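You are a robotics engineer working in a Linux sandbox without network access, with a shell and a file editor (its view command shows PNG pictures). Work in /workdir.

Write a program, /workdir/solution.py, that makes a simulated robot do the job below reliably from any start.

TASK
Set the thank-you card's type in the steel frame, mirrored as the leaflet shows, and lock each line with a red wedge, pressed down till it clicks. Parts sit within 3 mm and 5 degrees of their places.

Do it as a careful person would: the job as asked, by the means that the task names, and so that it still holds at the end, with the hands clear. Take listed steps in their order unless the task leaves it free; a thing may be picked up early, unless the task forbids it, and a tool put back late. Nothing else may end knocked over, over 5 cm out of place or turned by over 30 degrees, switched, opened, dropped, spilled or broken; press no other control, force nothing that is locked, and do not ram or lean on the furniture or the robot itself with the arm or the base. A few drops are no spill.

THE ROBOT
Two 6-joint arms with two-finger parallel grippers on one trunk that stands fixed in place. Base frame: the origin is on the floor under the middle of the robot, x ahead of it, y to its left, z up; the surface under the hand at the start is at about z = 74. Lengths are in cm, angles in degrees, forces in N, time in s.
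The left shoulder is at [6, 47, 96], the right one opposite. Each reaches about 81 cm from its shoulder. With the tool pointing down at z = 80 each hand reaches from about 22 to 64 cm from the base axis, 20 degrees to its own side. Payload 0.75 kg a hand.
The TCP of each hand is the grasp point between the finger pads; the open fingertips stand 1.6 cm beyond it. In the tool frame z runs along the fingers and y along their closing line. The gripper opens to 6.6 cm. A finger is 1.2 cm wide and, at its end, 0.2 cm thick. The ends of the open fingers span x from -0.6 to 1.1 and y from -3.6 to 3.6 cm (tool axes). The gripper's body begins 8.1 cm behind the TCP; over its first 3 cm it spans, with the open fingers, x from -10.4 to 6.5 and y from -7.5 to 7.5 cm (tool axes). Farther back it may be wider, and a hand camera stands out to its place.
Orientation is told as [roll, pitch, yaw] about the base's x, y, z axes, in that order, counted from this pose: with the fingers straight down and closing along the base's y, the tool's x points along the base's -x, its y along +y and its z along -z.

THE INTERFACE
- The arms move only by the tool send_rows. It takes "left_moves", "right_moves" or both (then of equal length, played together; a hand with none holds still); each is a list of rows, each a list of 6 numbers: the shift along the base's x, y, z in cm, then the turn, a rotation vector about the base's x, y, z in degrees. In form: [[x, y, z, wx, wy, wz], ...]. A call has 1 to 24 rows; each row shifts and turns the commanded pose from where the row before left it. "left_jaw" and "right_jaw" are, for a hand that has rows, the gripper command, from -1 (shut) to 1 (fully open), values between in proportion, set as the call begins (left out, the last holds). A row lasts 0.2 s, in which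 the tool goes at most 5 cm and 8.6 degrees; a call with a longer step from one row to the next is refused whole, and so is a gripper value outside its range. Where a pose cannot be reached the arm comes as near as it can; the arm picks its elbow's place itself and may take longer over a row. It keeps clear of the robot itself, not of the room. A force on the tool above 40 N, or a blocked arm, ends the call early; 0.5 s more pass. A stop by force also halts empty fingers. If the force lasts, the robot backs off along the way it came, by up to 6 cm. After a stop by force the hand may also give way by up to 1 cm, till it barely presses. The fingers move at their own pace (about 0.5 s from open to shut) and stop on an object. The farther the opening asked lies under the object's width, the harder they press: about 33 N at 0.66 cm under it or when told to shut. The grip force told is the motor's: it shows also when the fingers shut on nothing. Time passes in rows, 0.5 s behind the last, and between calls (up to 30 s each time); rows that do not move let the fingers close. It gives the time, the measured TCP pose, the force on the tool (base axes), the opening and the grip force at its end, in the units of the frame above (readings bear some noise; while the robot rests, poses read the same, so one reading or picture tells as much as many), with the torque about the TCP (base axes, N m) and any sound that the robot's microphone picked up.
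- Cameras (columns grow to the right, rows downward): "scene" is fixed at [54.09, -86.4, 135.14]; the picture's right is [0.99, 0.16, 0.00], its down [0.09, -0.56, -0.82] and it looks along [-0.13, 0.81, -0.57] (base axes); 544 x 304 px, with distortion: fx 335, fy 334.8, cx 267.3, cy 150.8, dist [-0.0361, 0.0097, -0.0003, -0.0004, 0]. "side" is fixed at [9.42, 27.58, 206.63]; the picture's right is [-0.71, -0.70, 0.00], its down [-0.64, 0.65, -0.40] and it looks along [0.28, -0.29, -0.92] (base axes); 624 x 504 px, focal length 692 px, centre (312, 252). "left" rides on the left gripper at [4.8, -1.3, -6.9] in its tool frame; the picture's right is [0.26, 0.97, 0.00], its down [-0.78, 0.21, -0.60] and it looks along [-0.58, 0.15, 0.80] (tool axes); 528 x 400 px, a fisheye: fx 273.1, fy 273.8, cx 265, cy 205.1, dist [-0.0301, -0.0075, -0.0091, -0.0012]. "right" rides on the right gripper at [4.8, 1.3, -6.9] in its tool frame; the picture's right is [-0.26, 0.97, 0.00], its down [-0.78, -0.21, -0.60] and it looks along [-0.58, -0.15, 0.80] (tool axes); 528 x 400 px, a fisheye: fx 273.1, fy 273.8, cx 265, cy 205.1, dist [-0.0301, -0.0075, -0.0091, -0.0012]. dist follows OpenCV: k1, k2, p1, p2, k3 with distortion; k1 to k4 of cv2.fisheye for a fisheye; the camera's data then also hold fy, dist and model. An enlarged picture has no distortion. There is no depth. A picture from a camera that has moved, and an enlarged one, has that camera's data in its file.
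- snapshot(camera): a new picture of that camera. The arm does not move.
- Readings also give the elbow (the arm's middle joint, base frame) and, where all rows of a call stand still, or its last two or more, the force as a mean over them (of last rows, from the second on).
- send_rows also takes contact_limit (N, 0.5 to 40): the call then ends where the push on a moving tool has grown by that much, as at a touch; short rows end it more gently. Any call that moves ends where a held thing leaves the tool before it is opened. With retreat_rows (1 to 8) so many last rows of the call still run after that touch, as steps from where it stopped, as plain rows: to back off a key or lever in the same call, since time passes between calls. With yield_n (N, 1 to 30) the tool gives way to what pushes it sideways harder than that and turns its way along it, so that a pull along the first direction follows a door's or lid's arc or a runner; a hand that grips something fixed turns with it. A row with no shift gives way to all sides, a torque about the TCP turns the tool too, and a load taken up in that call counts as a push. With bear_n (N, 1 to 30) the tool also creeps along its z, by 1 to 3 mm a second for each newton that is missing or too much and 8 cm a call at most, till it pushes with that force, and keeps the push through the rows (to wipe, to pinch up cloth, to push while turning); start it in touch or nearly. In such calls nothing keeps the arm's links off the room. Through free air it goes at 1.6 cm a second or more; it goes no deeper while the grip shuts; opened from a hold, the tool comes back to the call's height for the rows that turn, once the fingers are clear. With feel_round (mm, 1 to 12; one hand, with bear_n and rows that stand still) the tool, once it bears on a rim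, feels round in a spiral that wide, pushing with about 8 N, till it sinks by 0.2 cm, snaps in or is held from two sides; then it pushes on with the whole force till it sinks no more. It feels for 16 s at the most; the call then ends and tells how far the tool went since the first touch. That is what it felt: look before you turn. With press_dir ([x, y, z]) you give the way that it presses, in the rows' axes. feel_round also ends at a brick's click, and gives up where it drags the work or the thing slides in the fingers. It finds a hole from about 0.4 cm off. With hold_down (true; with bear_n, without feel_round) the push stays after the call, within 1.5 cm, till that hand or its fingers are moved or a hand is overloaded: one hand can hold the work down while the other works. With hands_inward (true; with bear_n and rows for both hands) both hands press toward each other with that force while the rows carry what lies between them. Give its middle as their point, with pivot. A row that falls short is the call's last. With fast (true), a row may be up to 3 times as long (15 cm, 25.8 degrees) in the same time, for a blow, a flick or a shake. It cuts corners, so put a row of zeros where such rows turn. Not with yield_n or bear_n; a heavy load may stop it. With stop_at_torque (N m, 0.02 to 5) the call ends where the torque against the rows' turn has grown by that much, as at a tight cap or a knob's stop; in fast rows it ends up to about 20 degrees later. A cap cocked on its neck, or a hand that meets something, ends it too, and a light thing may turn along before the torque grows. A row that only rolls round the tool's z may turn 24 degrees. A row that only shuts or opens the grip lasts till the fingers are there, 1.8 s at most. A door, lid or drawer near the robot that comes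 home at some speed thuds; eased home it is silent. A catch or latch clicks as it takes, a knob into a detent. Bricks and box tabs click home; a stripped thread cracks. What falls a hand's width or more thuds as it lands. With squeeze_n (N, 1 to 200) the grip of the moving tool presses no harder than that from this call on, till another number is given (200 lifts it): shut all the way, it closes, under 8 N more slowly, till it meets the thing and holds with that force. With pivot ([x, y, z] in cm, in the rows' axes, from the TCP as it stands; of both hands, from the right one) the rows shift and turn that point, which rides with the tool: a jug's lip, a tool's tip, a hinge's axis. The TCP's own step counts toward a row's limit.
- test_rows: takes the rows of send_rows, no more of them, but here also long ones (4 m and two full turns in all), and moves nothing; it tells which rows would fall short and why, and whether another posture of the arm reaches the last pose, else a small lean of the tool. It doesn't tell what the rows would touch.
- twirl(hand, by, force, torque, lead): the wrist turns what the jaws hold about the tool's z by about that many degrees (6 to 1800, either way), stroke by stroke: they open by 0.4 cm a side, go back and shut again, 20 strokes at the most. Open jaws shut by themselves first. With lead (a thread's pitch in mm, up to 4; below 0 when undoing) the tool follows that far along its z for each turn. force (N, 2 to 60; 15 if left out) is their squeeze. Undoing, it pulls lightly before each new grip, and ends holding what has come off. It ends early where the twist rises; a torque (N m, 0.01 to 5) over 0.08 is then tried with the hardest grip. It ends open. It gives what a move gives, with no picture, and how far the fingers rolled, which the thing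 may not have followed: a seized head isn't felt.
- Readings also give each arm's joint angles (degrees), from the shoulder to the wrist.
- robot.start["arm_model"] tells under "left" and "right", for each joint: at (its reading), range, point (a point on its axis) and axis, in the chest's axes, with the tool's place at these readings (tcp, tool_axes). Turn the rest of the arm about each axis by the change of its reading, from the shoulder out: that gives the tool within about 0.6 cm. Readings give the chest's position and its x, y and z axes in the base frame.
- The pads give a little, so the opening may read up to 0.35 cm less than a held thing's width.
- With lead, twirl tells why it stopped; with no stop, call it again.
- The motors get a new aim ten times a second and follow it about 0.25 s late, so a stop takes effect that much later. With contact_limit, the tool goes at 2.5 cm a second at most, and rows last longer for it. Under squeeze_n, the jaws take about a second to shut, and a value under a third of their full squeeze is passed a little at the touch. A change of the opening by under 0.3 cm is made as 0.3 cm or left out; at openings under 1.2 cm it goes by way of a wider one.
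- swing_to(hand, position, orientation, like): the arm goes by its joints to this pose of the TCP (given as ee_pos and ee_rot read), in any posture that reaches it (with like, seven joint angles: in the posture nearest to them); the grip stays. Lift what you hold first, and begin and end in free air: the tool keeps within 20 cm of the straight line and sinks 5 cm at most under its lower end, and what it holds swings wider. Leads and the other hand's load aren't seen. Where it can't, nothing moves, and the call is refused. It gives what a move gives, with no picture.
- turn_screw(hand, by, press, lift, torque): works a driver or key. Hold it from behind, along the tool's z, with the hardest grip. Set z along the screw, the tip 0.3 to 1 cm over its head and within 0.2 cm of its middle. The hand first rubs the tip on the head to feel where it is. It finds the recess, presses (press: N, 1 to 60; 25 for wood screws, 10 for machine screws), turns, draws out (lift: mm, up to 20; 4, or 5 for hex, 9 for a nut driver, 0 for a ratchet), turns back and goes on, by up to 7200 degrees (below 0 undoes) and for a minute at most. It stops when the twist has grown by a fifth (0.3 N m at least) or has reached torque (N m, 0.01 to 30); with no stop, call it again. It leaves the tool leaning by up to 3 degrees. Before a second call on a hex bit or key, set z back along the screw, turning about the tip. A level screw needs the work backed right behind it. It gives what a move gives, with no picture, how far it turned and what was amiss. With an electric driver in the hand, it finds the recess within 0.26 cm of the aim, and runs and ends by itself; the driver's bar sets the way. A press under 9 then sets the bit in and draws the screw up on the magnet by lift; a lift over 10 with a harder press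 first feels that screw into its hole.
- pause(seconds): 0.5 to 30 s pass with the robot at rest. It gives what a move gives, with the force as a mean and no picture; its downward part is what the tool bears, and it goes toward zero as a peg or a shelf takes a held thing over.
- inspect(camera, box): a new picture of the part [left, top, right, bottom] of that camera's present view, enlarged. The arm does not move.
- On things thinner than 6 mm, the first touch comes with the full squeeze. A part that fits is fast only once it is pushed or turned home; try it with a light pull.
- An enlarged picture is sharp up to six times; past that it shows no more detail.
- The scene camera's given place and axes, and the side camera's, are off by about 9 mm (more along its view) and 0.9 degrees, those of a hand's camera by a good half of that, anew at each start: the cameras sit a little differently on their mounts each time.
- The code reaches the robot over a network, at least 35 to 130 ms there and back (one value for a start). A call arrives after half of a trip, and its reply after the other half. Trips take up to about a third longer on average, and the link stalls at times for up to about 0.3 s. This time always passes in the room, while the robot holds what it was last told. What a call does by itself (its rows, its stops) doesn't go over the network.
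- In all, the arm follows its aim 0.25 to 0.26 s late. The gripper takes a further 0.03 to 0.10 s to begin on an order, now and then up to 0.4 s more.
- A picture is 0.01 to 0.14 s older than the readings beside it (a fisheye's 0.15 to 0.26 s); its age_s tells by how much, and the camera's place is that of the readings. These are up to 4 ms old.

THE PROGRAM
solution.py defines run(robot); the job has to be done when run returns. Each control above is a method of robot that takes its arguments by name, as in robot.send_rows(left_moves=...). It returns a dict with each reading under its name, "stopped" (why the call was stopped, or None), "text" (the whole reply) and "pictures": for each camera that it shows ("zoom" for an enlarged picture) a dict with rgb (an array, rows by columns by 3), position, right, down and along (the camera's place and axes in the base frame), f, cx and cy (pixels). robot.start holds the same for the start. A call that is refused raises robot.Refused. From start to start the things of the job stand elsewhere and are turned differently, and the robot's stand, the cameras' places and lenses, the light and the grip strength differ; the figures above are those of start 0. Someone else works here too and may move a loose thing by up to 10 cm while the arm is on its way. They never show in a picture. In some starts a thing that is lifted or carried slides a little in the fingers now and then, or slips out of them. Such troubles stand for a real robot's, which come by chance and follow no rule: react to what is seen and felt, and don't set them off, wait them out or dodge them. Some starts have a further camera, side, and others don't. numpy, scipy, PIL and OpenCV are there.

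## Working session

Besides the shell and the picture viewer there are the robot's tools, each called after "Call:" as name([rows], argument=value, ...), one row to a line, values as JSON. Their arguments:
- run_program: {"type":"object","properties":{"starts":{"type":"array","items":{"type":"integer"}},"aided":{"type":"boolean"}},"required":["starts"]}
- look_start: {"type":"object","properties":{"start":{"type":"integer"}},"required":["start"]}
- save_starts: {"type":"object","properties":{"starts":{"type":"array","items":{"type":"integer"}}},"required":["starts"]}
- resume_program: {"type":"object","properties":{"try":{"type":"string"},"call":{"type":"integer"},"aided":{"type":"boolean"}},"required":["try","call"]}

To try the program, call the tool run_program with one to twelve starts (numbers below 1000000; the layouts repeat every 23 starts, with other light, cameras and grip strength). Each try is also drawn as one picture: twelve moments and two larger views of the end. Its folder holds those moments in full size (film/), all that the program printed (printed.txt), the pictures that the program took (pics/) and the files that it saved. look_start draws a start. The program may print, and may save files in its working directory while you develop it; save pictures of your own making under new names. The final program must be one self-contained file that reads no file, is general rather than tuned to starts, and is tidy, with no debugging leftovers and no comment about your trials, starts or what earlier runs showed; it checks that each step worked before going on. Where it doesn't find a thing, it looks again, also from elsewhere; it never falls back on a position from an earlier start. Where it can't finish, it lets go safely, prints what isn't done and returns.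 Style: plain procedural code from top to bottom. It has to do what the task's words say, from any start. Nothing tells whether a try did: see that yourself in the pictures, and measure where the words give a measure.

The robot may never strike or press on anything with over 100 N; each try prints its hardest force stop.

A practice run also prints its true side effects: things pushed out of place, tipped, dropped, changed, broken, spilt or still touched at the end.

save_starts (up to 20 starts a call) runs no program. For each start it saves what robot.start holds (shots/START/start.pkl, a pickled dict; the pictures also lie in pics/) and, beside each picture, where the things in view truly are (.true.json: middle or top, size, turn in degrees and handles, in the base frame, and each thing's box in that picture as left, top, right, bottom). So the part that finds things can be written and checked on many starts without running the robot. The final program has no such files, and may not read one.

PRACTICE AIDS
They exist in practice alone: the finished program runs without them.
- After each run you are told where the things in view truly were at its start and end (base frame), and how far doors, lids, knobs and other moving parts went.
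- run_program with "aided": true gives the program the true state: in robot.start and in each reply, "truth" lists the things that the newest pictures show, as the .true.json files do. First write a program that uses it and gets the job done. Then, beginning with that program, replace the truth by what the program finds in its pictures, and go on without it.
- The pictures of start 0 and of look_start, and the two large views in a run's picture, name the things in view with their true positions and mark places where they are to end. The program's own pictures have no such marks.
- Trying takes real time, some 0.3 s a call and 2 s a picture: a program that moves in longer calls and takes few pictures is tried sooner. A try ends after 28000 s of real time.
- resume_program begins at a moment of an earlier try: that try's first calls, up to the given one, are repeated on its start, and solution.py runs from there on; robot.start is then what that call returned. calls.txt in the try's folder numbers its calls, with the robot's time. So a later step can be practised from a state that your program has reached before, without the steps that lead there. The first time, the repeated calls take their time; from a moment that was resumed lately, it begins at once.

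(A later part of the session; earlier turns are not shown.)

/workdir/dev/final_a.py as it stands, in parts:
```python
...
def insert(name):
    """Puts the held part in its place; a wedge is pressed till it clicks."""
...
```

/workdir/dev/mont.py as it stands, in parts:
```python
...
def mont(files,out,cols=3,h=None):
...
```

Call:
run_program(starts=[117,118,119,120,121,122,123,124,125,126,127,128])

```text
start 117: the program ran to its end; ended at 1091 s after 678 calls; force stops 0; side effects: none; picture: runs/030_start117/film.png
truly, at the start (base frame, cm): letter t block middle [53.7, -19.9, 75.2], turned -110.0 degrees; letter h block middle [56.2, 18.1, 75.2], turned 78.0 degrees; letter a block middle [61.2, -39.8, 75.2], turned -95.0 degrees; letter n block middle [47.3, 26.0, 75.2], turned -27.0 degrees; letter k block middle [63.7, -20.3, 75.2], turned -100.0 degrees; flower block middle [63.1, 11.0, 75.2], turned -143.0 degrees; letter y block middle [38.2, 3.8, 75.2], turned 126.0 degrees; letter o block middle [38.1, -29.7, 75.2], turned -98.0 degrees; letter u block middle [48.0, 12.6, 75.2], turned -64.0 degrees; heart block middle [45.9, -29.6, 75.2], turned -81.0 degrees; locking wedge middle [40.8, -22.8, 75.4], turned -101.0 degrees; locking wedge middle [62.1, 17.5, 75.4], turned 26.0 degrees; printing frame middle [54.5, -5.0, 74.8], turned -90.0 degrees; letter e block middle [56.5, 26.5, 75.2], turned 82.0 degrees; letter l block middle [56.5, -29.0, 75.2], turned -85.0 degrees
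truly, at the end (base frame, cm): letter t block middle [54.6, -12.3, 75.8], turned -90.0 degrees; letter h block middle [54.5, -9.5, 75.8], turned -90.0 degrees; letter a block middle [54.5, -6.4, 75.8], turned -90.0 degrees; letter n block middle [54.5, -3.4, 75.8], turned 90.0 degrees; letter k block middle [54.5, -0.6, 75.8], turned -90.0 degrees; flower block middle [48.9, -12.1, 75.8], turned -90.0 degrees; letter y block middle [48.9, -9.2, 75.8], turned -90.0 degrees; letter o block middle [48.8, -6.3, 75.8], turned 90.0 degrees; letter u block middle [48.8, -3.5, 75.8], turned -90.0 degrees; heart block middle [48.8, -0.6, 75.8], turned -90.0 degrees; locking wedge middle [54.5, 2.1, 76.0], turned -91.0 degrees; locking wedge middle [48.9, 2.1, 76.0], turned -90.0 degrees; letter l block middle [56.5, -29.0, 75.2], turned -85.0 degrees; letter e block middle [56.5, 26.5, 75.2], turned 82.0 degrees; paper pad middle [59.0, 49.0, 74.6], turned -95.0 degrees; ink case middle [52.0, -60.0, 74.9], turned -82.0 degrees
Trouble: H is not where it was.
The type is set and both lines are locked.

start 118: the program ran to its end; ended at 1028 s after 647 calls; force stops 0; side effects: none; picture: runs/030_start118/film.png
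truly, at the start (base frame, cm): letter t block middle [57.0, -20.2, 75.2], turned -59.0 degrees; letter h block middle [39.7, 7.7, 75.2], turned 63.0 degrees; letter a block middle [66.0, -37.2, 75.2], turned -92.0 degrees; letter n block middle [52.5, 17.7, 75.2], turned -5.0 degrees; letter k block middle [64.1, -18.3, 75.2], turned -102.0 degrees; flower block middle [60.3, 20.3, 75.2], turned 153.0 degrees; letter y block middle [47.3, 11.7, 75.2], turned 100.0 degrees; letter o block middle [41.5, -21.5, 75.2], turned -108.0 degrees; letter u block middle [60.3, 13.1, 75.2], turned -112.0 degrees; heart block middle [47.7, -28.3, 75.2], turned -107.0 degrees; locking wedge middle [47.6, -20.5, 75.4], turned -94.0 degrees; locking wedge middle [66.1, 13.9, 75.4], turned -10.0 degrees; printing frame middle [54.5, -5.0, 74.8], turned -90.0 degrees; letter l block middle [56.5, -29.0, 75.2], turned -85.0 degrees; letter e block middle [56.5, 26.5, 75.2], turned 82.0 degrees
truly, at the end (base frame, cm): letter t block middle [54.0, -11.9, 75.8], turned -90.0 degrees; letter h block middle [53.9, -9.1, 75.8], turned -90.0 degrees; letter a block middle [53.9, -6.0, 75.8], turned -90.0 degrees; letter n block middle [53.9, -3.0, 75.8], turned 90.0 degrees; letter k block middle [53.9, -0.2, 75.8], turned -90.0 degrees; flower block middle [48.3, -11.7, 75.8], turned -90.0 degrees; letter y block middle [48.3, -8.8, 75.8], turned -90.0 degrees; letter o block middle [48.3, -5.9, 75.8], turned 90.0 degrees; letter u block middle [48.2, -3.1, 75.8], turned -90.0 degrees; heart block middle [48.2, -0.3, 75.8], turned -90.0 degrees; locking wedge middle [53.9, 2.5, 76.0], turned -90.0 degrees; locking wedge middle [48.2, 2.5, 76.0], turned -90.0 degrees; letter l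 block middle [56.5, -29.0, 75.2], turned -85.0 degrees; letter e block middle [56.5, 26.5, 75.2], turned 82.0 degrees; paper pad middle [59.0, 49.0, 74.6], turned -95.0 degrees; ink case middle [52.0, -60.0, 74.9], turned -82.0 degrees
The type is set and both lines are locked.

start 119: the program ran to its end; ended at 968 s after 615 calls; force stops 0; side effects: none; picture: runs/030_start119/film.png
truly, at the start (base frame, cm): letter t block middle [55.7, -22.7, 75.2], turned -82.0 degrees; letter h block middle [42.7, 18.5, 75.2], turned 60.0 degrees; letter a block middle [66.8, -27.9, 75.2], turned -113.0 degrees; letter n block middle [56.3, 19.7, 75.2], turned -18.0 degrees; letter k block middle [67.8, -17.3, 75.2], turned -118.0 degrees; flower block middle [43.6, 9.6, 75.2], turned 180.0 degrees; letter y block middle [41.9, 1.6, 75.2], turned 74.0 degrees; letter o block middle [49.2, -25.1, 75.2], turned -53.0 degrees; letter u block middle [56.0, 13.0, 75.2], turned -96.0 degrees; heart block middle [60.3, -39.2, 75.2], turned -112.0 degrees; locking wedge middle [41.8, -23.0, 75.4], turned -105.0 degrees; locking wedge middle [62.1, 16.3, 75.4], turned -16.0 degrees; letter l block middle [56.5, -29.0, 75.2], turned -85.0 degrees; ink case middle [52.0, -60.0, 74.9], turned -82.0 degrees; ink case middle [64.0, -58.0, 74.9], turned -102.0 degrees; printing frame middle [54.5, -5.0, 74.8], turned -90.0 degrees
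truly, at the end (base frame, cm): letter t block middle [54.3, -12.0, 75.8], turned -91.0 degrees; letter h block middle [54.3, -9.2, 75.8], turned -90.0 degrees; letter a block middle [54.4, -6.1, 75.8], turned -91.0 degrees; letter n block middle [54.4, -3.1, 75.8], turned 90.0 degrees; letter k block middle [54.4, -0.3, 75.8], turned -90.0 degrees; flower block middle [48.7, -11.7, 75.8], turned 89.0 degrees; letter y block middle [48.7, -8.8, 75.8], turned -90.0 degrees; letter o block middle [48.7, -5.9, 75.8], turned 90.0 degrees; letter u block middle [48.7, -3.1, 75.8], turned -90.0 degrees; heart block middle [48.7, -0.3, 75.8], turned -91.0 degrees; locking wedge middle [54.5, 2.4, 76.0], turned -91.0 degrees; locking wedge middle [48.8, 2.5, 76.0], turned -90.0 degrees; letter e block middle [56.5, 26.5, 75.2], turned 82.0 degrees; paper pad middle [59.0, 49.0, 74.6], turned -95.0 degrees; letter l block middle [56.5, -29.0, 75.2], turned -85.0 degrees; ink case middle [52.0, -60.0, 74.9], turned -82.0 degrees
The type is set and both lines are locked.

start 120: the program ran to its end; ended at 1186 s after 710 calls; force stops 0; side effects: none; picture: runs/030_start120/film.png
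truly, at the start (base frame, cm): letter t block middle [58.2, -21.0, 75.2], turned -113.0 degrees; letter h block middle [46.9, 20.3, 75.2], turned 76.0 degrees; letter a block middle [61.2, -39.7, 75.2], turned -66.0 degrees; letter n block middle [48.8, 26.9, 75.2], turned -16.0 degrees; letter k block middle [66.9, -16.7, 75.2], turned -112.0 degrees; flower block middle [56.2, 20.3, 75.2], turned -151.0 degrees; letter y block middle [43.3, 11.4, 75.2], turned 104.0 degrees; letter o block middle [38.5, -24.9, 75.2], turned -118.0 degrees; letter u block middle [57.3, 8.8, 75.2], turned -93.0 degrees; heart block middle [43.4, -40.0, 75.2], turned -135.0 degrees; locking wedge middle [48.4, -20.1, 75.4], turned -106.0 degrees; locking wedge middle [65.7, 9.1, 75.4], turned 17.0 degrees; printing frame middle [54.5, -5.0, 74.8], turned -90.0 degrees; letter l block middle [56.5, -29.0, 75.2], turned -85.0 degrees; letter e block middle [56.5, 26.5, 75.2], turned 82.0 degrees
truly, at the end (base frame, cm): letter t block middle [54.4, -12.3, 75.8], turned -90.0 degrees; letter h block middle [54.4, -9.5, 75.8], turned -90.0 degrees; letter a block middle [54.4, -6.4, 75.8], turned -90.0 degrees; letter n block middle [54.4, -3.4, 75.8], turned 90.0 degrees; letter k block middle [54.4, -0.6, 75.8], turned -90.0 degrees; flower block middle [48.7, -12.0, 75.8], turned 90.0 degrees; letter y block middle [48.7, -9.1, 75.8], turned -90.0 degrees; letter o block middle [48.7, -6.3, 75.8], turned 90.0 degrees; letter u block middle [48.7, -3.5, 75.8], turned -90.0 degrees; heart block middle [48.7, -0.6, 75.8], turned -90.0 degrees; locking wedge middle [54.4, 2.1, 76.0], turned -90.0 degrees; locking wedge middle [48.7, 2.1, 76.0], turned 90.0 degrees; letter e block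 middle [56.5, 26.5, 75.2], turned 82.0 degrees; letter l block middle [56.5, -29.0, 75.2], turned -85.0 degrees; paper pad middle [59.0, 49.0, 74.6], turned -95.0 degrees; ink case middle [52.0, -60.0, 74.9], turned -82.0 degrees
The type is set and both lines are locked.

start 121: the program ran to its end; ended at 1021 s after 600 calls; force stops 0; side effects: none; picture: runs/030_start121/film.png
truly, at the start (base frame, cm): letter t block middle [51.7, -22.7, 75.2], turned -55.0 degrees; letter h block middle [39.5, 13.8, 75.2], turned 123.0 degrees; letter a block middle [60.3, -36.6, 75.2], turned -66.0 degrees; letter n block middle [54.2, 17.3, 75.2], turned 11.0 degrees; letter k block middle [62.2, -25.6, 75.2], turned -89.0 degrees; flower block middle [62.0, 22.0, 75.2], turned -173.0 degrees; letter y block middle [47.0, 13.9, 75.2], turned 104.0 degrees; letter o block middle [41.1, -27.9, 75.2], turned -63.0 degrees; letter u block middle [58.0, 10.1, 75.2], turned -87.0 degrees; heart block middle [52.6, -38.2, 75.2], turned -69.0 degrees; locking wedge middle [39.3, -17.0, 75.4], turned -71.0 degrees; locking wedge middle [67.3, 13.2, 75.4], turned -1.0 degrees; printing frame middle [54.5, -5.0, 74.8], turned -90.0 degrees; letter l block middle [56.5, -29.0, 75.2], turned -85.0 degrees
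truly, at the end (base frame, cm): letter t block middle [53.7, -12.1, 75.8], turned -90.0 degrees; letter h block middle [53.7, -9.3, 75.8], turned -90.0 degrees; letter a block middle [53.7, -6.2, 75.8], turned -90.0 degrees; letter n block middle [53.7, -3.2, 75.8], turned -90.0 degrees; letter k block middle [53.7, -0.4, 75.8], turned -90.0 degrees; flower block middle [48.0, -11.8, 75.8], turned 90.0 degrees; letter y block middle [48.1, -8.9, 75.8], turned -90.0 degrees; letter o block middle [48.1, -6.1, 75.8], turned 90.0 degrees; letter u block middle [48.1, -3.3, 75.8], turned -90.0 degrees; heart block middle [48.1, -0.4, 75.8], turned -90.0 degrees; locking wedge middle [53.8, 2.3, 76.0], turned -90.0 degrees; locking wedge middle [48.1, 2.3, 76.0], turned 90.0 degrees; letter l block middle [56.5, -29.0, 75.2], turned -85.0 degrees; letter e block middle [56.5, 26.5, 75.2], turned 82.0 degrees; paper pad middle [59.0, 49.0, 74.6], turned -95.0 degrees; ink case middle [52.0, -60.0, 74.9], turned -82.0 degrees
The type is set and both lines are locked.

start 122: the program ran to its end; ended at 1039 s after 614 calls; force stops 0; side effects: none; picture: runs/030_start122/film.png
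truly, at the start (base frame, cm): letter t block middle [43.9, -22.1, 75.2], turned -111.0 degrees; letter h block middle [43.0, 5.5, 75.2], turned 87.0 degrees; letter a block middle [61.1, -38.1, 75.2], turned -66.0 degrees; letter n block middle [49.6, 24.5, 75.2], turned 36.0 degrees; letter k block middle [62.4, -24.8, 75.2], turned -81.0 degrees; flower block middle [56.6, 19.1, 75.2], turned 169.0 degrees; letter y block middle [47.0, 15.4, 75.2], turned 109.0 degrees; letter o block middle [49.6, -25.3, 75.2], turned -91.0 degrees; letter u block middle [57.4, 12.9, 75.2], turned -110.0 degrees; heart block middle [35.5, -32.5, 75.2], turned -82.0 degrees; locking wedge middle [38.5, -13.7, 75.4], turned -62.0 degrees; locking wedge middle [63.0, 14.6, 75.4], turned -11.0 degrees; printing frame middle [54.5, -5.0, 74.8], turned -90.0 degrees
truly, at the end (base frame, cm): letter t block middle [54.1, -12.0, 75.8], turned -88.0 degrees; letter h block middle [54.0, -9.2, 75.8], turned -88.0 degrees; letter a block middle [54.0, -6.1, 75.8], turned -88.0 degrees; letter n block middle [53.9, -3.1, 75.8], turned -88.0 degrees; letter k block middle [53.8, -0.3, 75.8], turned -88.0 degrees; flower block middle [48.5, -11.9, 75.8], turned -88.0 degrees; letter y block middle [48.4, -9.0, 75.8], turned -88.0 degrees; letter o block middle [48.3, -6.2, 75.8], turned 92.0 degrees; letter u block middle [48.3, -3.3, 75.8], turned -88.0 degrees; heart block middle [48.2, -0.5, 75.8], turned -88.0 degrees; locking wedge middle [53.8, 2.4, 76.0], turned -89.0 degrees; locking wedge middle [48.1, 2.2, 76.0], turned -88.0 degrees; letter l block middle [56.5, -29.0, 75.2], turned -85.0 degrees; letter e block middle [56.5, 26.5, 75.2], turned 82.0 degrees; paper pad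 middle [59.0, 49.0, 74.6], turned -95.0 degrees; ink case middle [52.0, -60.0, 74.9], turned -82.0 degrees
Trouble: wedge 1 is not where it was.
Trouble: the fingers did not get down beside A.
The type is set and both lines are locked.

start 123: the program ran to its end; ended at 950 s after 607 calls; force stops 0; side effects: none; picture: runs/030_start123/film.png
truly, at the start (base frame, cm): letter t block middle [54.9, -21.8, 75.2], turned -119.0 degrees; letter h block middle [37.4, 8.0, 75.2], turned 79.0 degrees; letter a block middle [58.3, -34.4, 75.2], turned -84.0 degrees; letter n block middle [44.7, 19.6, 75.2], turned -26.0 degrees; letter k block middle [65.2, -19.3, 75.2], turned -61.0 degrees; flower block middle [63.0, 17.6, 75.2], turned -169.0 degrees; letter y block middle [36.3, -0.9, 75.2], turned 121.0 degrees; letter o block middle [37.7, -16.8, 75.2], turned -79.0 degrees; letter u block middle [50.6, 16.3, 75.2], turned -61.0 degrees; heart block middle [44.8, -23.7, 75.2], turned -87.0 degrees; locking wedge middle [49.2, -18.5, 75.4], turned -88.0 degrees; locking wedge middle [67.8, 7.8, 75.4], turned 7.0 degrees; printing frame middle [54.5, -5.0, 74.8], turned -90.0 degrees; letter l block middle [56.5, -29.0, 75.2], turned -85.0 degrees
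truly, at the end (base frame, cm): letter t block middle [54.1, -12.4, 75.8], turned -89.0 degrees; letter h block middle [54.0, -9.6, 75.8], turned 91.0 degrees; letter a block middle [54.0, -6.5, 75.8], turned -89.0 degrees; letter n block middle [54.0, -3.5, 75.8], turned 91.0 degrees; letter k block middle [54.0, -0.7, 75.8], turned -89.0 degrees; flower block middle [48.4, -12.2, 75.8], turned 91.0 degrees; letter y block middle [48.4, -9.3, 75.8], turned -89.0 degrees; letter o block middle [48.3, -6.4, 75.8], turned -89.0 degrees; letter u block middle [48.3, -3.6, 75.8], turned -89.0 degrees; heart block middle [48.3, -0.8, 75.8], turned -89.0 degrees; locking wedge middle [54.0, 2.0, 76.0], turned 90.0 degrees; locking wedge middle [48.3, 2.0, 76.0], turned -89.0 degrees; letter l block middle [56.5, -29.0, 75.2], turned -85.0 degrees; letter e block middle [56.5, 26.5, 75.2], turned 82.0 degrees; paper pad middle [59.0, 49.0, 74.6], turned -95.0 degrees; ink case middle [52.0, -60.0, 74.9], turned -82.0 degrees
The type is set and both lines are locked.

start 124: the program ran to its end; ended at 1067 s after 627 calls; force stops 0; side effects: none; picture: runs/030_start124/film.png
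truly, at the start (base frame, cm): letter t block middle [48.8, -30.2, 75.2], turned -74.0 degrees; letter h block middle [37.4, 9.5, 75.2], turned 88.0 degrees; letter a block middle [62.4, -41.8, 75.2], turned -73.0 degrees; letter n block middle [46.8, 25.1, 75.2], turned 12.0 degrees; letter k block middle [62.5, -28.2, 75.2], turned -63.0 degrees; flower block middle [54.7, 15.7, 75.2], turned -159.0 degrees; letter y block middle [44.8, 8.3, 75.2], turned 85.0 degrees; letter o block middle [42.8, -36.5, 75.2], turned -52.0 degrees; letter u block middle [51.3, 8.0, 75.2], turned -75.0 degrees; heart block middle [51.8, -41.7, 75.2], turned -90.0 degrees; locking wedge middle [48.4, -24.9, 75.4], turned -84.0 degrees; locking wedge middle [62.5, 10.1, 75.4], turned -9.0 degrees; letter l block middle [56.5, -34.0, 75.2], turned -85.0 degrees; printing frame middle [54.5, -10.0, 74.8], turned -90.0 degrees; letter e block middle [56.5, 21.5, 75.2], turned 82.0 degrees; ink case middle [52.0, -65.0, 74.9], turned -82.0 degrees
truly, at the end (base frame, cm): letter t block middle [55.0, -17.3, 75.8], turned -89.0 degrees; letter h block middle [54.9, -14.5, 75.8], turned 91.0 degrees; letter a block middle [54.9, -11.5, 75.8], turned -89.0 degrees; letter n block middle [54.8, -8.5, 75.8], turned 91.0 degrees; letter k block middle [54.8, -5.6, 75.8], turned -89.0 degrees; flower block middle [49.3, -17.2, 75.8], turned -89.0 degrees; letter y block middle [49.3, -14.3, 75.8], turned -89.0 degrees; letter o block middle [49.2, -11.5, 75.8], turned 91.0 degrees; letter u block middle [49.1, -8.6, 75.8], turned -89.0 degrees; heart block middle [49.1, -5.8, 75.8], turned -89.0 degrees; locking wedge middle [54.8, -3.0, 76.0], turned -89.0 degrees; locking wedge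 middle [49.1, -3.1, 76.0], turned -89.0 degrees; letter l block middle [56.5, -34.0, 75.2], turned -85.0 degrees; paper pad middle [59.0, 44.0, 74.6], turned -95.0 degrees; letter e block middle [56.5, 21.5, 75.2], turned 82.0 degrees; ink case middle [52.0, -65.0, 74.9], turned -82.0 degrees
Trouble: N is not where it was.
The type is set and both lines are locked.

start 125: the program ran to its end; ended at 994 s after 641 calls; force stops 0; side effects: none; picture: runs/030_start125/film.png
truly, at the start (base frame, cm): letter t block middle [56.4, -19.0, 75.2], turned -87.0 degrees; letter h block middle [39.4, 11.8, 75.2], turned 50.0 degrees; letter a block middle [56.1, -39.8, 75.2], turned -132.0 degrees; letter n block middle [47.7, 21.1, 75.2], turned -8.0 degrees; letter k block middle [63.3, -22.3, 75.2], turned -100.0 degrees; flower block middle [55.4, 19.6, 75.2], turned -151.0 degrees; letter y block middle [49.7, 10.8, 75.2], turned 89.0 degrees; letter o block middle [42.7, -19.1, 75.2], turned -88.0 degrees; letter u block middle [58.1, 10.9, 75.2], turned -74.0 degrees; heart block middle [44.6, -28.6, 75.2], turned -107.0 degrees; locking wedge middle [39.3, -11.1, 75.4], turned -115.0 degrees; locking wedge middle [66.8, 11.2, 75.4], turned 3.0 degrees; letter l block middle [56.5, -29.0, 75.2], turned -85.0 degrees; printing frame middle [54.5, -5.0, 74.8], turned -90.0 degrees; letter e block middle [56.5, 26.5, 75.2], turned 82.0 degrees
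truly, at the end (base frame, cm): letter t block middle [52.9, -12.3, 75.8], turned -89.0 degrees; letter h block middle [52.9, -9.5, 75.8], turned 91.0 degrees; letter a block middle [52.8, -6.5, 75.8], turned -89.0 degrees; letter n block middle [52.8, -3.5, 75.8], turned 91.0 degrees; letter k block middle [52.7, -0.6, 75.8], turned -89.0 degrees; flower block middle [47.2, -12.2, 75.8], turned 91.0 degrees; letter y block middle [47.2, -9.3, 75.8], turned -89.0 degrees; letter o block middle [47.2, -6.4, 75.8], turned 91.0 degrees; letter u block middle [47.1, -3.6, 75.8], turned -89.0 degrees; heart block middle [47.1, -0.7, 75.8], turned -89.0 degrees; locking wedge middle [52.7, 2.1, 76.0], turned -89.0 degrees; locking wedge middle [47.0, 2.0, 76.0], turned -89.0 degrees; letter l block middle [56.5, -29.0, 75.2], turned -85.0 degrees; letter e block middle [56.5, 26.5, 75.2], turned 82.0 degrees; paper pad middle [59.0, 49.0, 74.6], turned -95.0 degrees; ink case middle [52.0, -60.0, 74.9], turned -82.0 degrees
Trouble: wedge 2 is not where it was.
The type is set and both lines are locked.

start 126: the program ran to its end; ended at 1024 s after 656 calls; force stops 0; side effects: none; picture: runs/030_start126/film.png
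truly, at the start (base frame, cm): letter t block middle [55.1, -19.4, 75.2], turned -64.0 degrees; letter h block middle [56.6, 18.2, 75.2], turned 83.0 degrees; letter a block middle [66.2, -39.0, 75.2], turned -110.0 degrees; letter n block middle [41.5, 13.3, 75.2], turned -23.0 degrees; letter k block middle [62.5, -22.8, 75.2], turned -86.0 degrees; flower block middle [63.3, 21.8, 75.2], turned 163.0 degrees; letter y block middle [37.6, 5.3, 75.2], turned 56.0 degrees; letter o block middle [46.9, -26.6, 75.2], turned -109.0 degrees; letter u block middle [52.7, 13.1, 75.2], turned -105.0 degrees; heart block middle [49.7, -36.0, 75.2], turned -79.0 degrees; locking wedge middle [44.2, -20.9, 75.4], turned -89.0 degrees; locking wedge middle [61.8, 15.9, 75.4], turned 21.0 degrees; letter l block middle [56.5, -29.0, 75.2], turned -85.0 degrees; printing frame middle [54.5, -5.0, 74.8], turned -90.0 degrees; ink case middle [52.0, -60.0, 74.9], turned -82.0 degrees; letter e block middle [56.5, 26.5, 75.2], turned 82.0 degrees
truly, at the end (base frame, cm): letter t block middle [53.8, -12.4, 75.8], turned -92.0 degrees; letter h block middle [53.9, -9.6, 75.8], turned 88.0 degrees; letter a block middle [54.0, -6.5, 75.8], turned -92.0 degrees; letter n block middle [54.1, -3.5, 75.8], turned 88.0 degrees; letter k block middle [54.1, -0.7, 75.8], turned -92.0 degrees; flower block middle [48.1, -12.0, 75.8], turned -92.0 degrees; letter y block middle [48.2, -9.1, 75.8], turned -92.0 degrees; letter o block middle [48.3, -6.2, 75.8], turned 88.0 degrees; letter u block middle [48.4, -3.4, 75.8], turned -92.0 degrees; heart block middle [48.5, -0.6, 75.8], turned -92.0 degrees; locking wedge middle [54.2, 2.0, 76.0], turned -92.0 degrees; locking wedge middle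 [48.6, 2.2, 76.0], turned 88.0 degrees; letter l block middle [56.5, -29.0, 75.2], turned -85.0 degrees; letter e block middle [56.5, 26.5, 75.2], turned 82.0 degrees; paper pad middle [59.0, 49.0, 74.6], turned -95.0 degrees; ink case middle [52.0, -60.0, 74.9], turned -82.0 degrees
Trouble: flower is not where it was.
The type is set and both lines are locked.

start 127: the program ran to its end; ended at 1129 s after 675 calls; force stops 0; side effects: none; picture: runs/030_start127/film.png
truly, at the start (base frame, cm): letter t block middle [56.8, -22.2, 75.2], turned -89.0 degrees; letter h block middle [42.2, 9.2, 75.2], turned 100.0 degrees; letter a block middle [68.8, -39.4, 75.2], turned -106.0 degrees; letter n block middle [46.0, 20.1, 75.2], turned 2.0 degrees; letter k block middle [68.7, -18.0, 75.2], turned -93.0 degrees; flower block middle [59.6, 16.4, 75.2], turned -176.0 degrees; letter y block middle [47.5, 13.8, 75.2], turned 90.0 degrees; letter o block middle [49.7, -30.6, 75.2], turned -98.0 degrees; letter u block middle [56.6, 8.9, 75.2], turned -77.0 degrees; heart block middle [43.8, -33.4, 75.2], turned -113.0 degrees; locking wedge middle [43.9, -19.1, 75.4], turned -121.0 degrees; locking wedge middle [67.0, 13.4, 75.4], turned 26.0 degrees; letter l block middle [61.5, -29.0, 75.2], turned -85.0 degrees
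truly, at the end (base frame, cm): letter t block middle [59.5, -12.0, 75.8], turned -91.0 degrees; letter h block middle [59.5, -9.2, 75.8], turned -91.0 degrees; letter a block middle [59.5, -6.2, 75.8], turned -91.0 degrees; letter n block middle [59.5, -3.2, 75.8], turned -91.0 degrees; letter k block middle [59.6, -0.3, 75.8], turned -91.0 degrees; flower block middle [53.8, -11.8, 75.8], turned 89.0 degrees; letter y block middle [53.8, -8.9, 75.8], turned -91.0 degrees; letter o block middle [53.8, -6.0, 75.8], turned 89.0 degrees; letter u block middle [53.9, -3.2, 75.8], turned -91.0 degrees; heart block middle [53.9, -0.4, 75.8], turned -91.0 degrees; locking wedge middle [59.6, 2.3, 76.0], turned 88.0 degrees; locking wedge middle [54.0, 2.4, 76.0], turned 89.0 degrees; letter l block middle [61.5, -29.0, 75.2], turned -85.0 degrees; letter e block middle [61.5, 26.5, 75.2], turned 82.0 degrees; ink case middle [57.0, -60.0, 74.9], turned -82.0 degrees; paper pad middle [64.0, 49.0, 74.6], turned -95.0 degrees
Trouble: N is not where it was.
The type is set and both lines are locked.

start 128: the program ran to its end; ended at 1071 s after 662 calls; force stops 0; side effects: none; picture: runs/030_start128/film.png
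truly, at the start (base frame, cm): letter t block middle [68.9, -15.0, 75.2], turned -115.0 degrees; letter h block middle [41.7, 18.7, 75.2], turned 67.0 degrees; letter a block middle [69.4, -30.5, 75.2], turned -60.0 degrees; letter n block middle [49.2, 28.2, 75.2], turned 6.0 degrees; letter k block middle [62.2, -25.0, 75.2], turned -83.0 degrees; flower block middle [56.6, 18.3, 75.2], turned -161.0 degrees; letter y block middle [36.3, -1.2, 75.2], turned 83.0 degrees; letter o block middle [43.5, -25.5, 75.2], turned -110.0 degrees; letter u block middle [53.0, 11.3, 75.2], turned -123.0 degrees; heart block middle [37.5, -23.6, 75.2], turned -99.0 degrees; locking wedge middle [43.8, -18.9, 75.4], turned -102.0 degrees; locking wedge middle [64.2, 13.3, 75.4], turned -34.0 degrees; letter l block middle [56.5, -29.0, 75.2], turned -85.0 degrees; printing frame middle [54.5, -5.0, 74.8], turned -90.0 degrees
truly, at the end (base frame, cm): letter t block middle [54.2, -12.3, 75.8], turned -90.0 degrees; letter h block middle [54.2, -9.5, 75.8], turned -90.0 degrees; letter a block middle [54.2, -6.4, 75.8], turned -90.0 degrees; letter n block middle [54.1, -3.4, 75.8], turned -90.0 degrees; letter k block middle [54.1, -0.6, 75.8], turned -90.0 degrees; flower block middle [48.5, -12.1, 75.8], turned 90.0 degrees; letter y block middle [48.5, -9.2, 75.8], turned -90.0 degrees; letter o block middle [48.5, -6.4, 75.8], turned 90.0 degrees; letter u block middle [48.5, -3.5, 75.8], turned -90.0 degrees; heart block middle [48.4, -0.7, 75.8], turned -90.0 degrees; locking wedge middle [54.1, 2.1, 76.0], turned -89.0 degrees; locking wedge middle [48.5, 2.0, 76.0], turned 91.0 degrees; letter l block middle [56.5, -29.0, 75.2], turned -85.0 degrees; letter e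 block middle [56.5, 26.5, 75.2], turned 82.0 degrees; paper pad middle [59.0, 49.0, 74.6], turned -95.0 degrees; ink case middle [52.0, -60.0, 74.9], turned -82.0 degrees
Trouble: T needs another grip.
The type is set and both lines are locked.
```

```bash
cd /workdir; ls runs/030_start122 runs/030_start122/film; ls runs/030_start122/pics | tail -5; head -5 runs/030_start122/calls.txt | cut -c1-250; for d in runs/030_*; do echo $d $(grep -ci "snap\b\|click" $d/calls.txt) $(grep -ci "thud" $d/calls.txt); done; cat dev/mont.py; cmp solution.py runs/030_start122/solution.py && echo same
```

```text
runs/030_start122:
calls.txt
film
film.png
pics
printed.txt
solution.py

runs/030_start122/film:
00_0s.png
01_38s.png
02_71s.png
03_115s.png
04_165s.png
05_239s.png
06_373s.png
07_511s.png
08_667s.png
09_781s.png
10_923s.png
11_1039s.png
663_right.png
666_right.json
666_right.png
669_right.json
669_right.png
1 3.0 s send_rows
2 6.7 s send_rows
3 7.9 s pause
4 8.1 s snapshot
5 10.6 s send_rows
runs/030_start117 0 0
runs/030_start118 0 0
runs/030_start119 0 0
runs/030_start120 0 0
runs/030_start121 0 0
runs/030_start122 0 0
runs/030_start123 0 0
runs/030_start124 0 0
runs/030_start125 0 0
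runs/030_start126 0 0
runs/030_start127 0 0
runs/030_start128 0 0
import sys,cv2,numpy as np
def mont(files,out,cols=3,h=None):
    ims=[cv2.imread(f) if isinstance(f,str) else f for f in files]
    if h: ims=[cv2.resize(i,(int(i.shape[1]*h/i.shape[0]),h),interpolation=cv2.INTER_AREA if h<i.shape[0] else cv2.INTER_CUBIC) for i in ims]
    H=max(i.shape[0] for i in ims);W=max(i.shape[1] for i in ims)
    cols=min(cols,len(ims))
    rows=(len(ims)+cols-1)//cols
    o=np.zeros((H*rows,W*cols,3),np.uint8)
    for k,i in enumerate(ims):
        y,x=k//cols*H,k%cols*W
        o[y:y+i.shape[0],x:x+i.shape[1]]=i
        if isinstance(files[k],str): cv2.putText(o,files[k].split('/')[-1][:-4],(x+3,y+14),0,.45,(0,255,255),1)
    cv2.imwrite(out,o)
if __name__=='__main__':
    mont(sys.argv[3:],'/workdir/dev/m.png',int(sys.argv[1]),int(sys.argv[2]))
same
```

```bash
cd /workdir; cat > dev/endcheck.py <<'E'
import numpy as np
W=[[2.6,3.0,3.1,2.9,2.8,2.2],[3.0,2.8,3.0,2.7,3.0,2.2]]
ideal=np.array([(8.4-sum(l[:i])-l[i]/2,y) for l,y in zip(W,(2.84,-2.84)) for i in range(6)])
R={117:"54.6 -12.3 54.5 -9.5 54.5 -6.4 54.5 -3.4 54.5 -0.6 54.5 2.1 48.9 -12.1 48.9 -9.2 48.8 -6.3 48.8 -3.5 48.8 -0.6 48.9 2.1",
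118:"54.0 -11.9 53.9 -9.1 53.9 -6.0 53.9 -3.0 53.9 -0.2 53.9 2.5 48.3 -11.7 48.3 -8.8 48.3 -5.9 48.2 -3.1 48.2 -0.3 48.2 2.5",
119:"54.3 -12.0 54.3 -9.2 54.4 -6.1 54.4 -3.1 54.4 -0.3 54.5 2.4 48.7 -11.7 48.7 -8.8 48.7 -5.9 48.7 -3.1 48.7 -0.3 48.8 2.5",
120:"54.4 -12.3 54.4 -9.5 54.4 -6.4 54.4 -3.4 54.4 -0.6 54.4 2.1 48.7 -12.0 48.7 -9.1 48.7 -6.3 48.7 -3.5 48.7 -0.6 48.7 2.1",
121:"53.7 -12.1 53.7 -9.3 53.7 -6.2 53.7 -3.2 53.7 -0.4 53.8 2.3 48.0 -11.8 48.1 -8.9 48.1 -6.1 48.1 -3.3 48.1 -0.4 48.1 2.3",
122:"54.1 -12.0 54.0 -9.2 54.0 -6.1 53.9 -3.1 53.8 -0.3 53.8 2.4 48.5 -11.9 48.4 -9.0 48.3 -6.2 48.3 -3.3 48.2 -0.5 48.1 2.2",
123:"54.1 -12.4 54.0 -9.6 54.0 -6.5 54.0 -3.5 54.0 -0.7 54.0 2.0 48.4 -12.2 48.4 -9.3 48.3 -6.4 48.3 -3.6 48.3 -0.8 48.3 2.0",
124:"55.0 -17.3 54.9 -14.5 54.9 -11.5 54.8 -8.5 54.8 -5.6 54.8 -3.0 49.3 -17.2 49.3 -14.3 49.2 -11.5 49.1 -8.6 49.1 -5.8 49.1 -3.1",
125:"52.9 -12.3 52.9 -9.5 52.8 -6.5 52.8 -3.5 52.7 -0.6 52.7 2.1 47.2 -12.2 47.2 -9.3 47.2 -6.4 47.1 -3.6 47.1 -0.7 47.0 2.0",
126:"53.8 -12.4 53.9 -9.6 54.0 -6.5 54.1 -3.5 54.1 -0.7 54.2 2.0 48.1 -12.0 48.2 -9.1 48.3 -6.2 48.4 -3.4 48.5 -0.6 48.6 2.2",
127:"59.5 -12.0 59.5 -9.2 59.5 -6.2 59.5 -3.2 59.6 -0.3 59.6 2.3 53.8 -11.8 53.8 -8.9 53.8 -6.0 53.9 -3.2 53.9 -0.4 54.0 2.4",
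128:"54.2 -12.3 54.2 -9.5 54.2 -6.4 54.1 -3.4 54.1 -0.6 54.1 2.1 48.5 -12.1 48.5 -9.2 48.5 -6.4 48.5 -3.5 48.4 -0.7 48.5 2.0"}
for s,t in R.items():
    p=np.array(t.split(),float).reshape(-1,2);a=ideal-ideal.mean(0);b=p-p.mean(0)
    th=np.arctan2((a[:,0]*b[:,1]-a[:,1]*b[:,0]).sum(),(a*b).sum());M=np.array([[np.cos(th),-np.sin(th)],[np.sin(th),np.cos(th)]])
    r=np.linalg.norm(a@M.T-b,axis=1);print(s,'yaw %.1f'%np.degrees(th),'blocks %.1f mm'%(10*np.delete(r,[5,11]).max()),'wedges %.1f mm'%(10*r[[5,11]].max()))
E
python3 dev/endcheck.py; python3 - <<'E'
import sys,glob,cv2;sys.path.insert(0,'/workdir/dev')
from mont import mont
ims=[]
for d in sorted(glob.glob('/workdir/runs/030_*')):
    f=sorted(glob.glob(d+'/pics/*_right.png'),key=lambda f:int(f.split('/')[-1].split('_')[0]))[-1]
    i=cv2.imread(f)[20:260,120:400];i=cv2.resize(i,None,fx=1.3,fy=1.3,interpolation=cv2.INTER_CUBIC);cv2.putText(i,d[-3:],(4,16),0,.6,(0,255,255),2);ims.append(i)
mont(ims,'/workdir/dev/m.png',4)
E
```

```text
117 yaw -89.7 blocks 0.7 mm wedges 1.6 mm
118 yaw -89.6 blocks 1.0 mm wedges 1.6 mm
119 yaw -90.5 blocks 1.1 mm wedges 1.6 mm
120 yaw -90.0 blocks 1.0 mm wedges 1.5 mm
121 yaw -90.2 blocks 1.1 mm wedges 1.7 mm
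122 yaw -88.5 blocks 0.9 mm wedges 1.8 mm
123 yaw -89.6 blocks 1.0 mm wedges 1.6 mm
124 yaw -89.0 blocks 0.8 mm wedges 1.3 mm
125 yaw -89.1 blocks 0.7 mm wedges 1.9 mm
126 yaw -91.7 blocks 1.1 mm wedges 1.7 mm
127 yaw -90.4 blocks 1.2 mm wedges 1.3 mm
128 yaw -89.5 blocks 0.9 mm wedges 1.7 mm
```

View /workdir/dev/m.png

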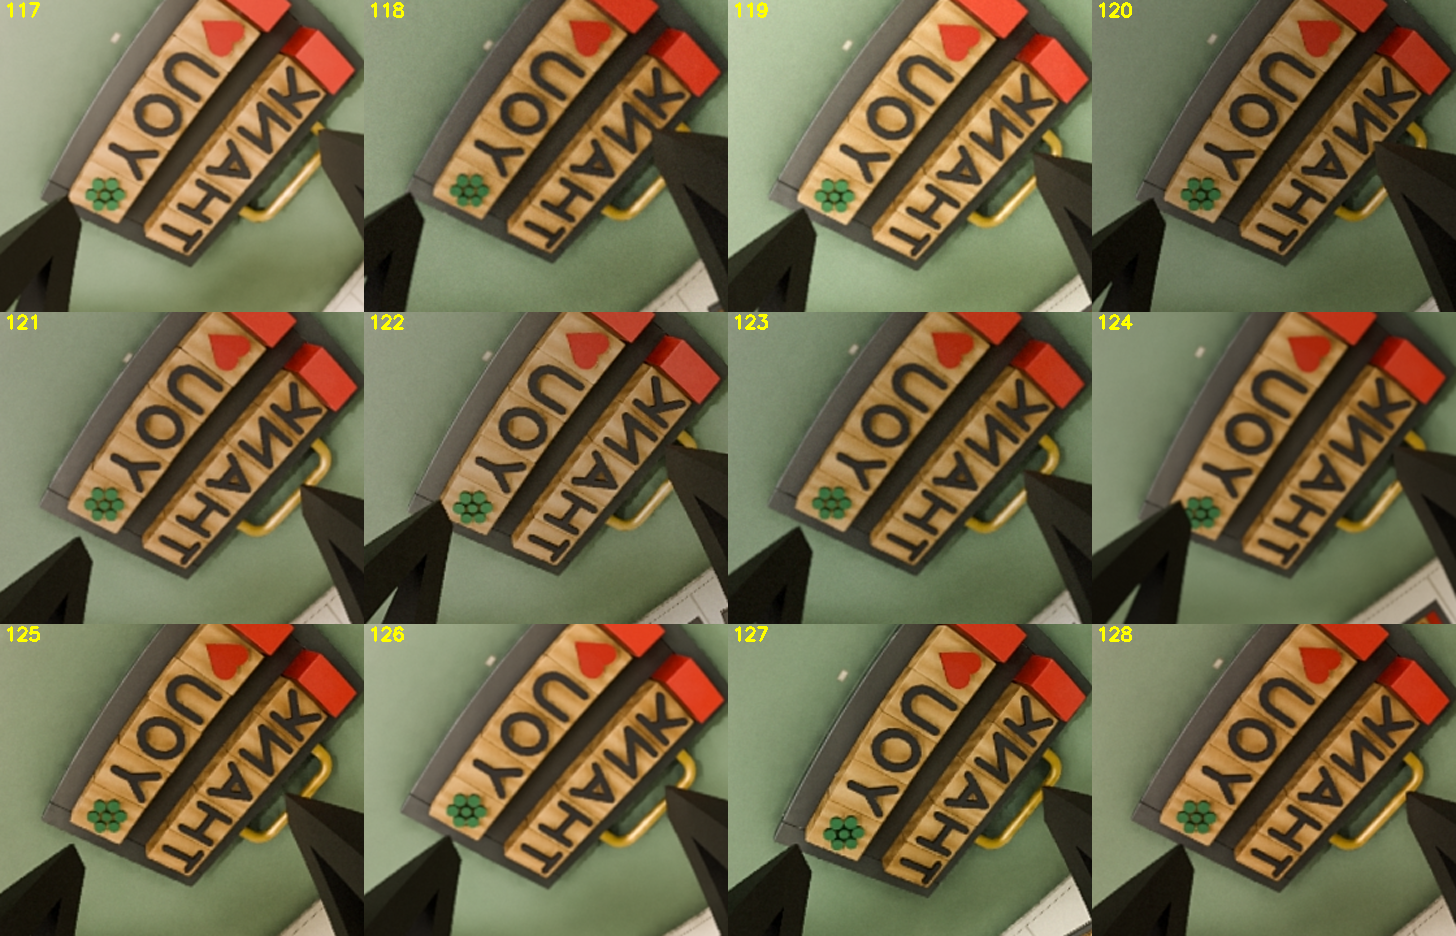

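```bash
cd /workdir; grep -l "LOST" runs/*/log.txt | while read f; do d=$(dirname $f); echo $d inject=$(grep -c "def _drop\|DROP" $d/solution.py) lost=$(grep -c LOST $f); done; python3 - <<'E'
import sys,glob,cv2;sys.path.insert(0,'/workdir/dev')
from mont import mont
fs=sorted(glob.glob('/workdir/runs/030_start122/pics/*.png'),key=lambda f:int(f.split('/')[-1].split('_')[0]))
print([f.split('/')[-1][:-4] for f in fs][12:70])
E
awk '$4=="pause"{print $1,$2,$2-p} {p=$2}' runs/030_start122/calls.txt | awk '$3>0.95' | head -20
```

```text
runs/020_start10 inject=6 lost=8
runs/020_start11 inject=6 lost=8
runs/020_start16 inject=6 lost=9
runs/020_start7 inject=6 lost=7
['038_right', '045_left', '049_left', '052_left', '056_left', '060_left', '065_left', '070_left', '073_left', '078_right', '082_right', '086_right', '089_right', '093_right', '096_right', '100_right', '103_right', '108_left', '112_left', '115_left', '119_left', '122_left', '126_left', '136_left', '146_right', '157_right', '163_right', '172_right', '176_right', '189_right', '192_right', '200_right', '211_right', '216_right', '219_right', '227_right', '237_right', '242_right', '245_right', '259_right', '266_right', '278_right', '284_right', '288_left', '294_left', '304_right', '312_right', '326_right', '332_right', '335_right', '341_right', '353_right', '358_right', '361_right', '365_left', '373_left', '384_right', '390_right']
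3 7.9 1.2
7 14.5 1.2
10 19.3 1.2
13 23.0 1.3
16 27.5 1.2
19 31.9 1.2
22 37.8 1.3
25 43.0 1.2
29 53.9 1.3
33 65.4 1.2
36 70.5 1.3
39 74.9 1.2
42 81.0 1.2
45 86.6 1.3
49 97.7 1.2
52 106.7 1.3
55 110.8 1.3
59 119.0 1.2
62 124.1 1.3
65 129.7 1.3
```

```bash
cd /workdir; sed -n '243,290p' runs/030_start122/calls.txt | tr '\n' ';'; cd runs/030_start122/pics; python3 /workdir/dev/mont.py 3 300 245_right.png 259_right.png 266_right.png 278_right.png 284_right.png 304_right.png
```

```text
243 413.4 s pause;244 413.5 s snapshot;245 419.1 s send_rows;246 422.0 s send_rows;247 423.3 s pause;248 423.4 s snapshot;249 424.9 s send_rows;250 426.3 s send_rows;251 427.8 s send_rows;252 432.9 s send_rows;253 434.2 s pause;254 434.3 s snapshot;255 435.7 s send_rows;256 437.2 s send_rows;257 438.2 s send_rows;258 440.1 s send_rows;259 441.6 s send_rows;260 445.2 s send_rows;261 450.0 s send_rows;262 451.3 s pause;263 451.4 s snapshot;264 452.9 s send_rows;265 454.0 s send_rows;266 455.5 s send_rows;267 456.9 s send_rows;268 460.2 s send_rows;269 461.4 s pause;270 461.6 s snapshot;271 464.4 s send_rows;272 465.5 s send_rows;273 466.6 s send_rows;274 467.8 s send_rows;275 468.9 s send_rows;276 469.9 s send_rows;277 471.1 s send_rows;278 472.8 s send_rows;279 474.9 s send_rows;280 476.6 s send_rows;281 477.8 s send_rows;282 478.9 s send_rows;283 480.1 s pause;284 480.3 s snapshot;285 481.4 s send_rows;286 482.8 s send_rows;287 484.5 s send_rows;288 485.8 s pause;289 485.9 s snapshot;290 488.8 s send_rows;
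```

View /workdir/dev/m.png

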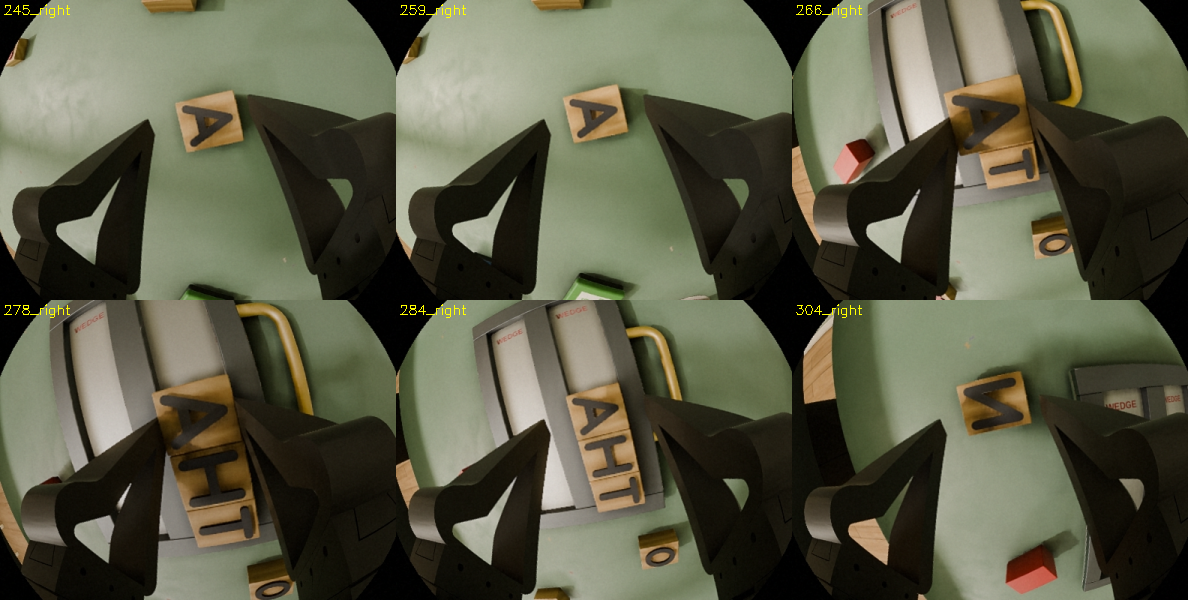

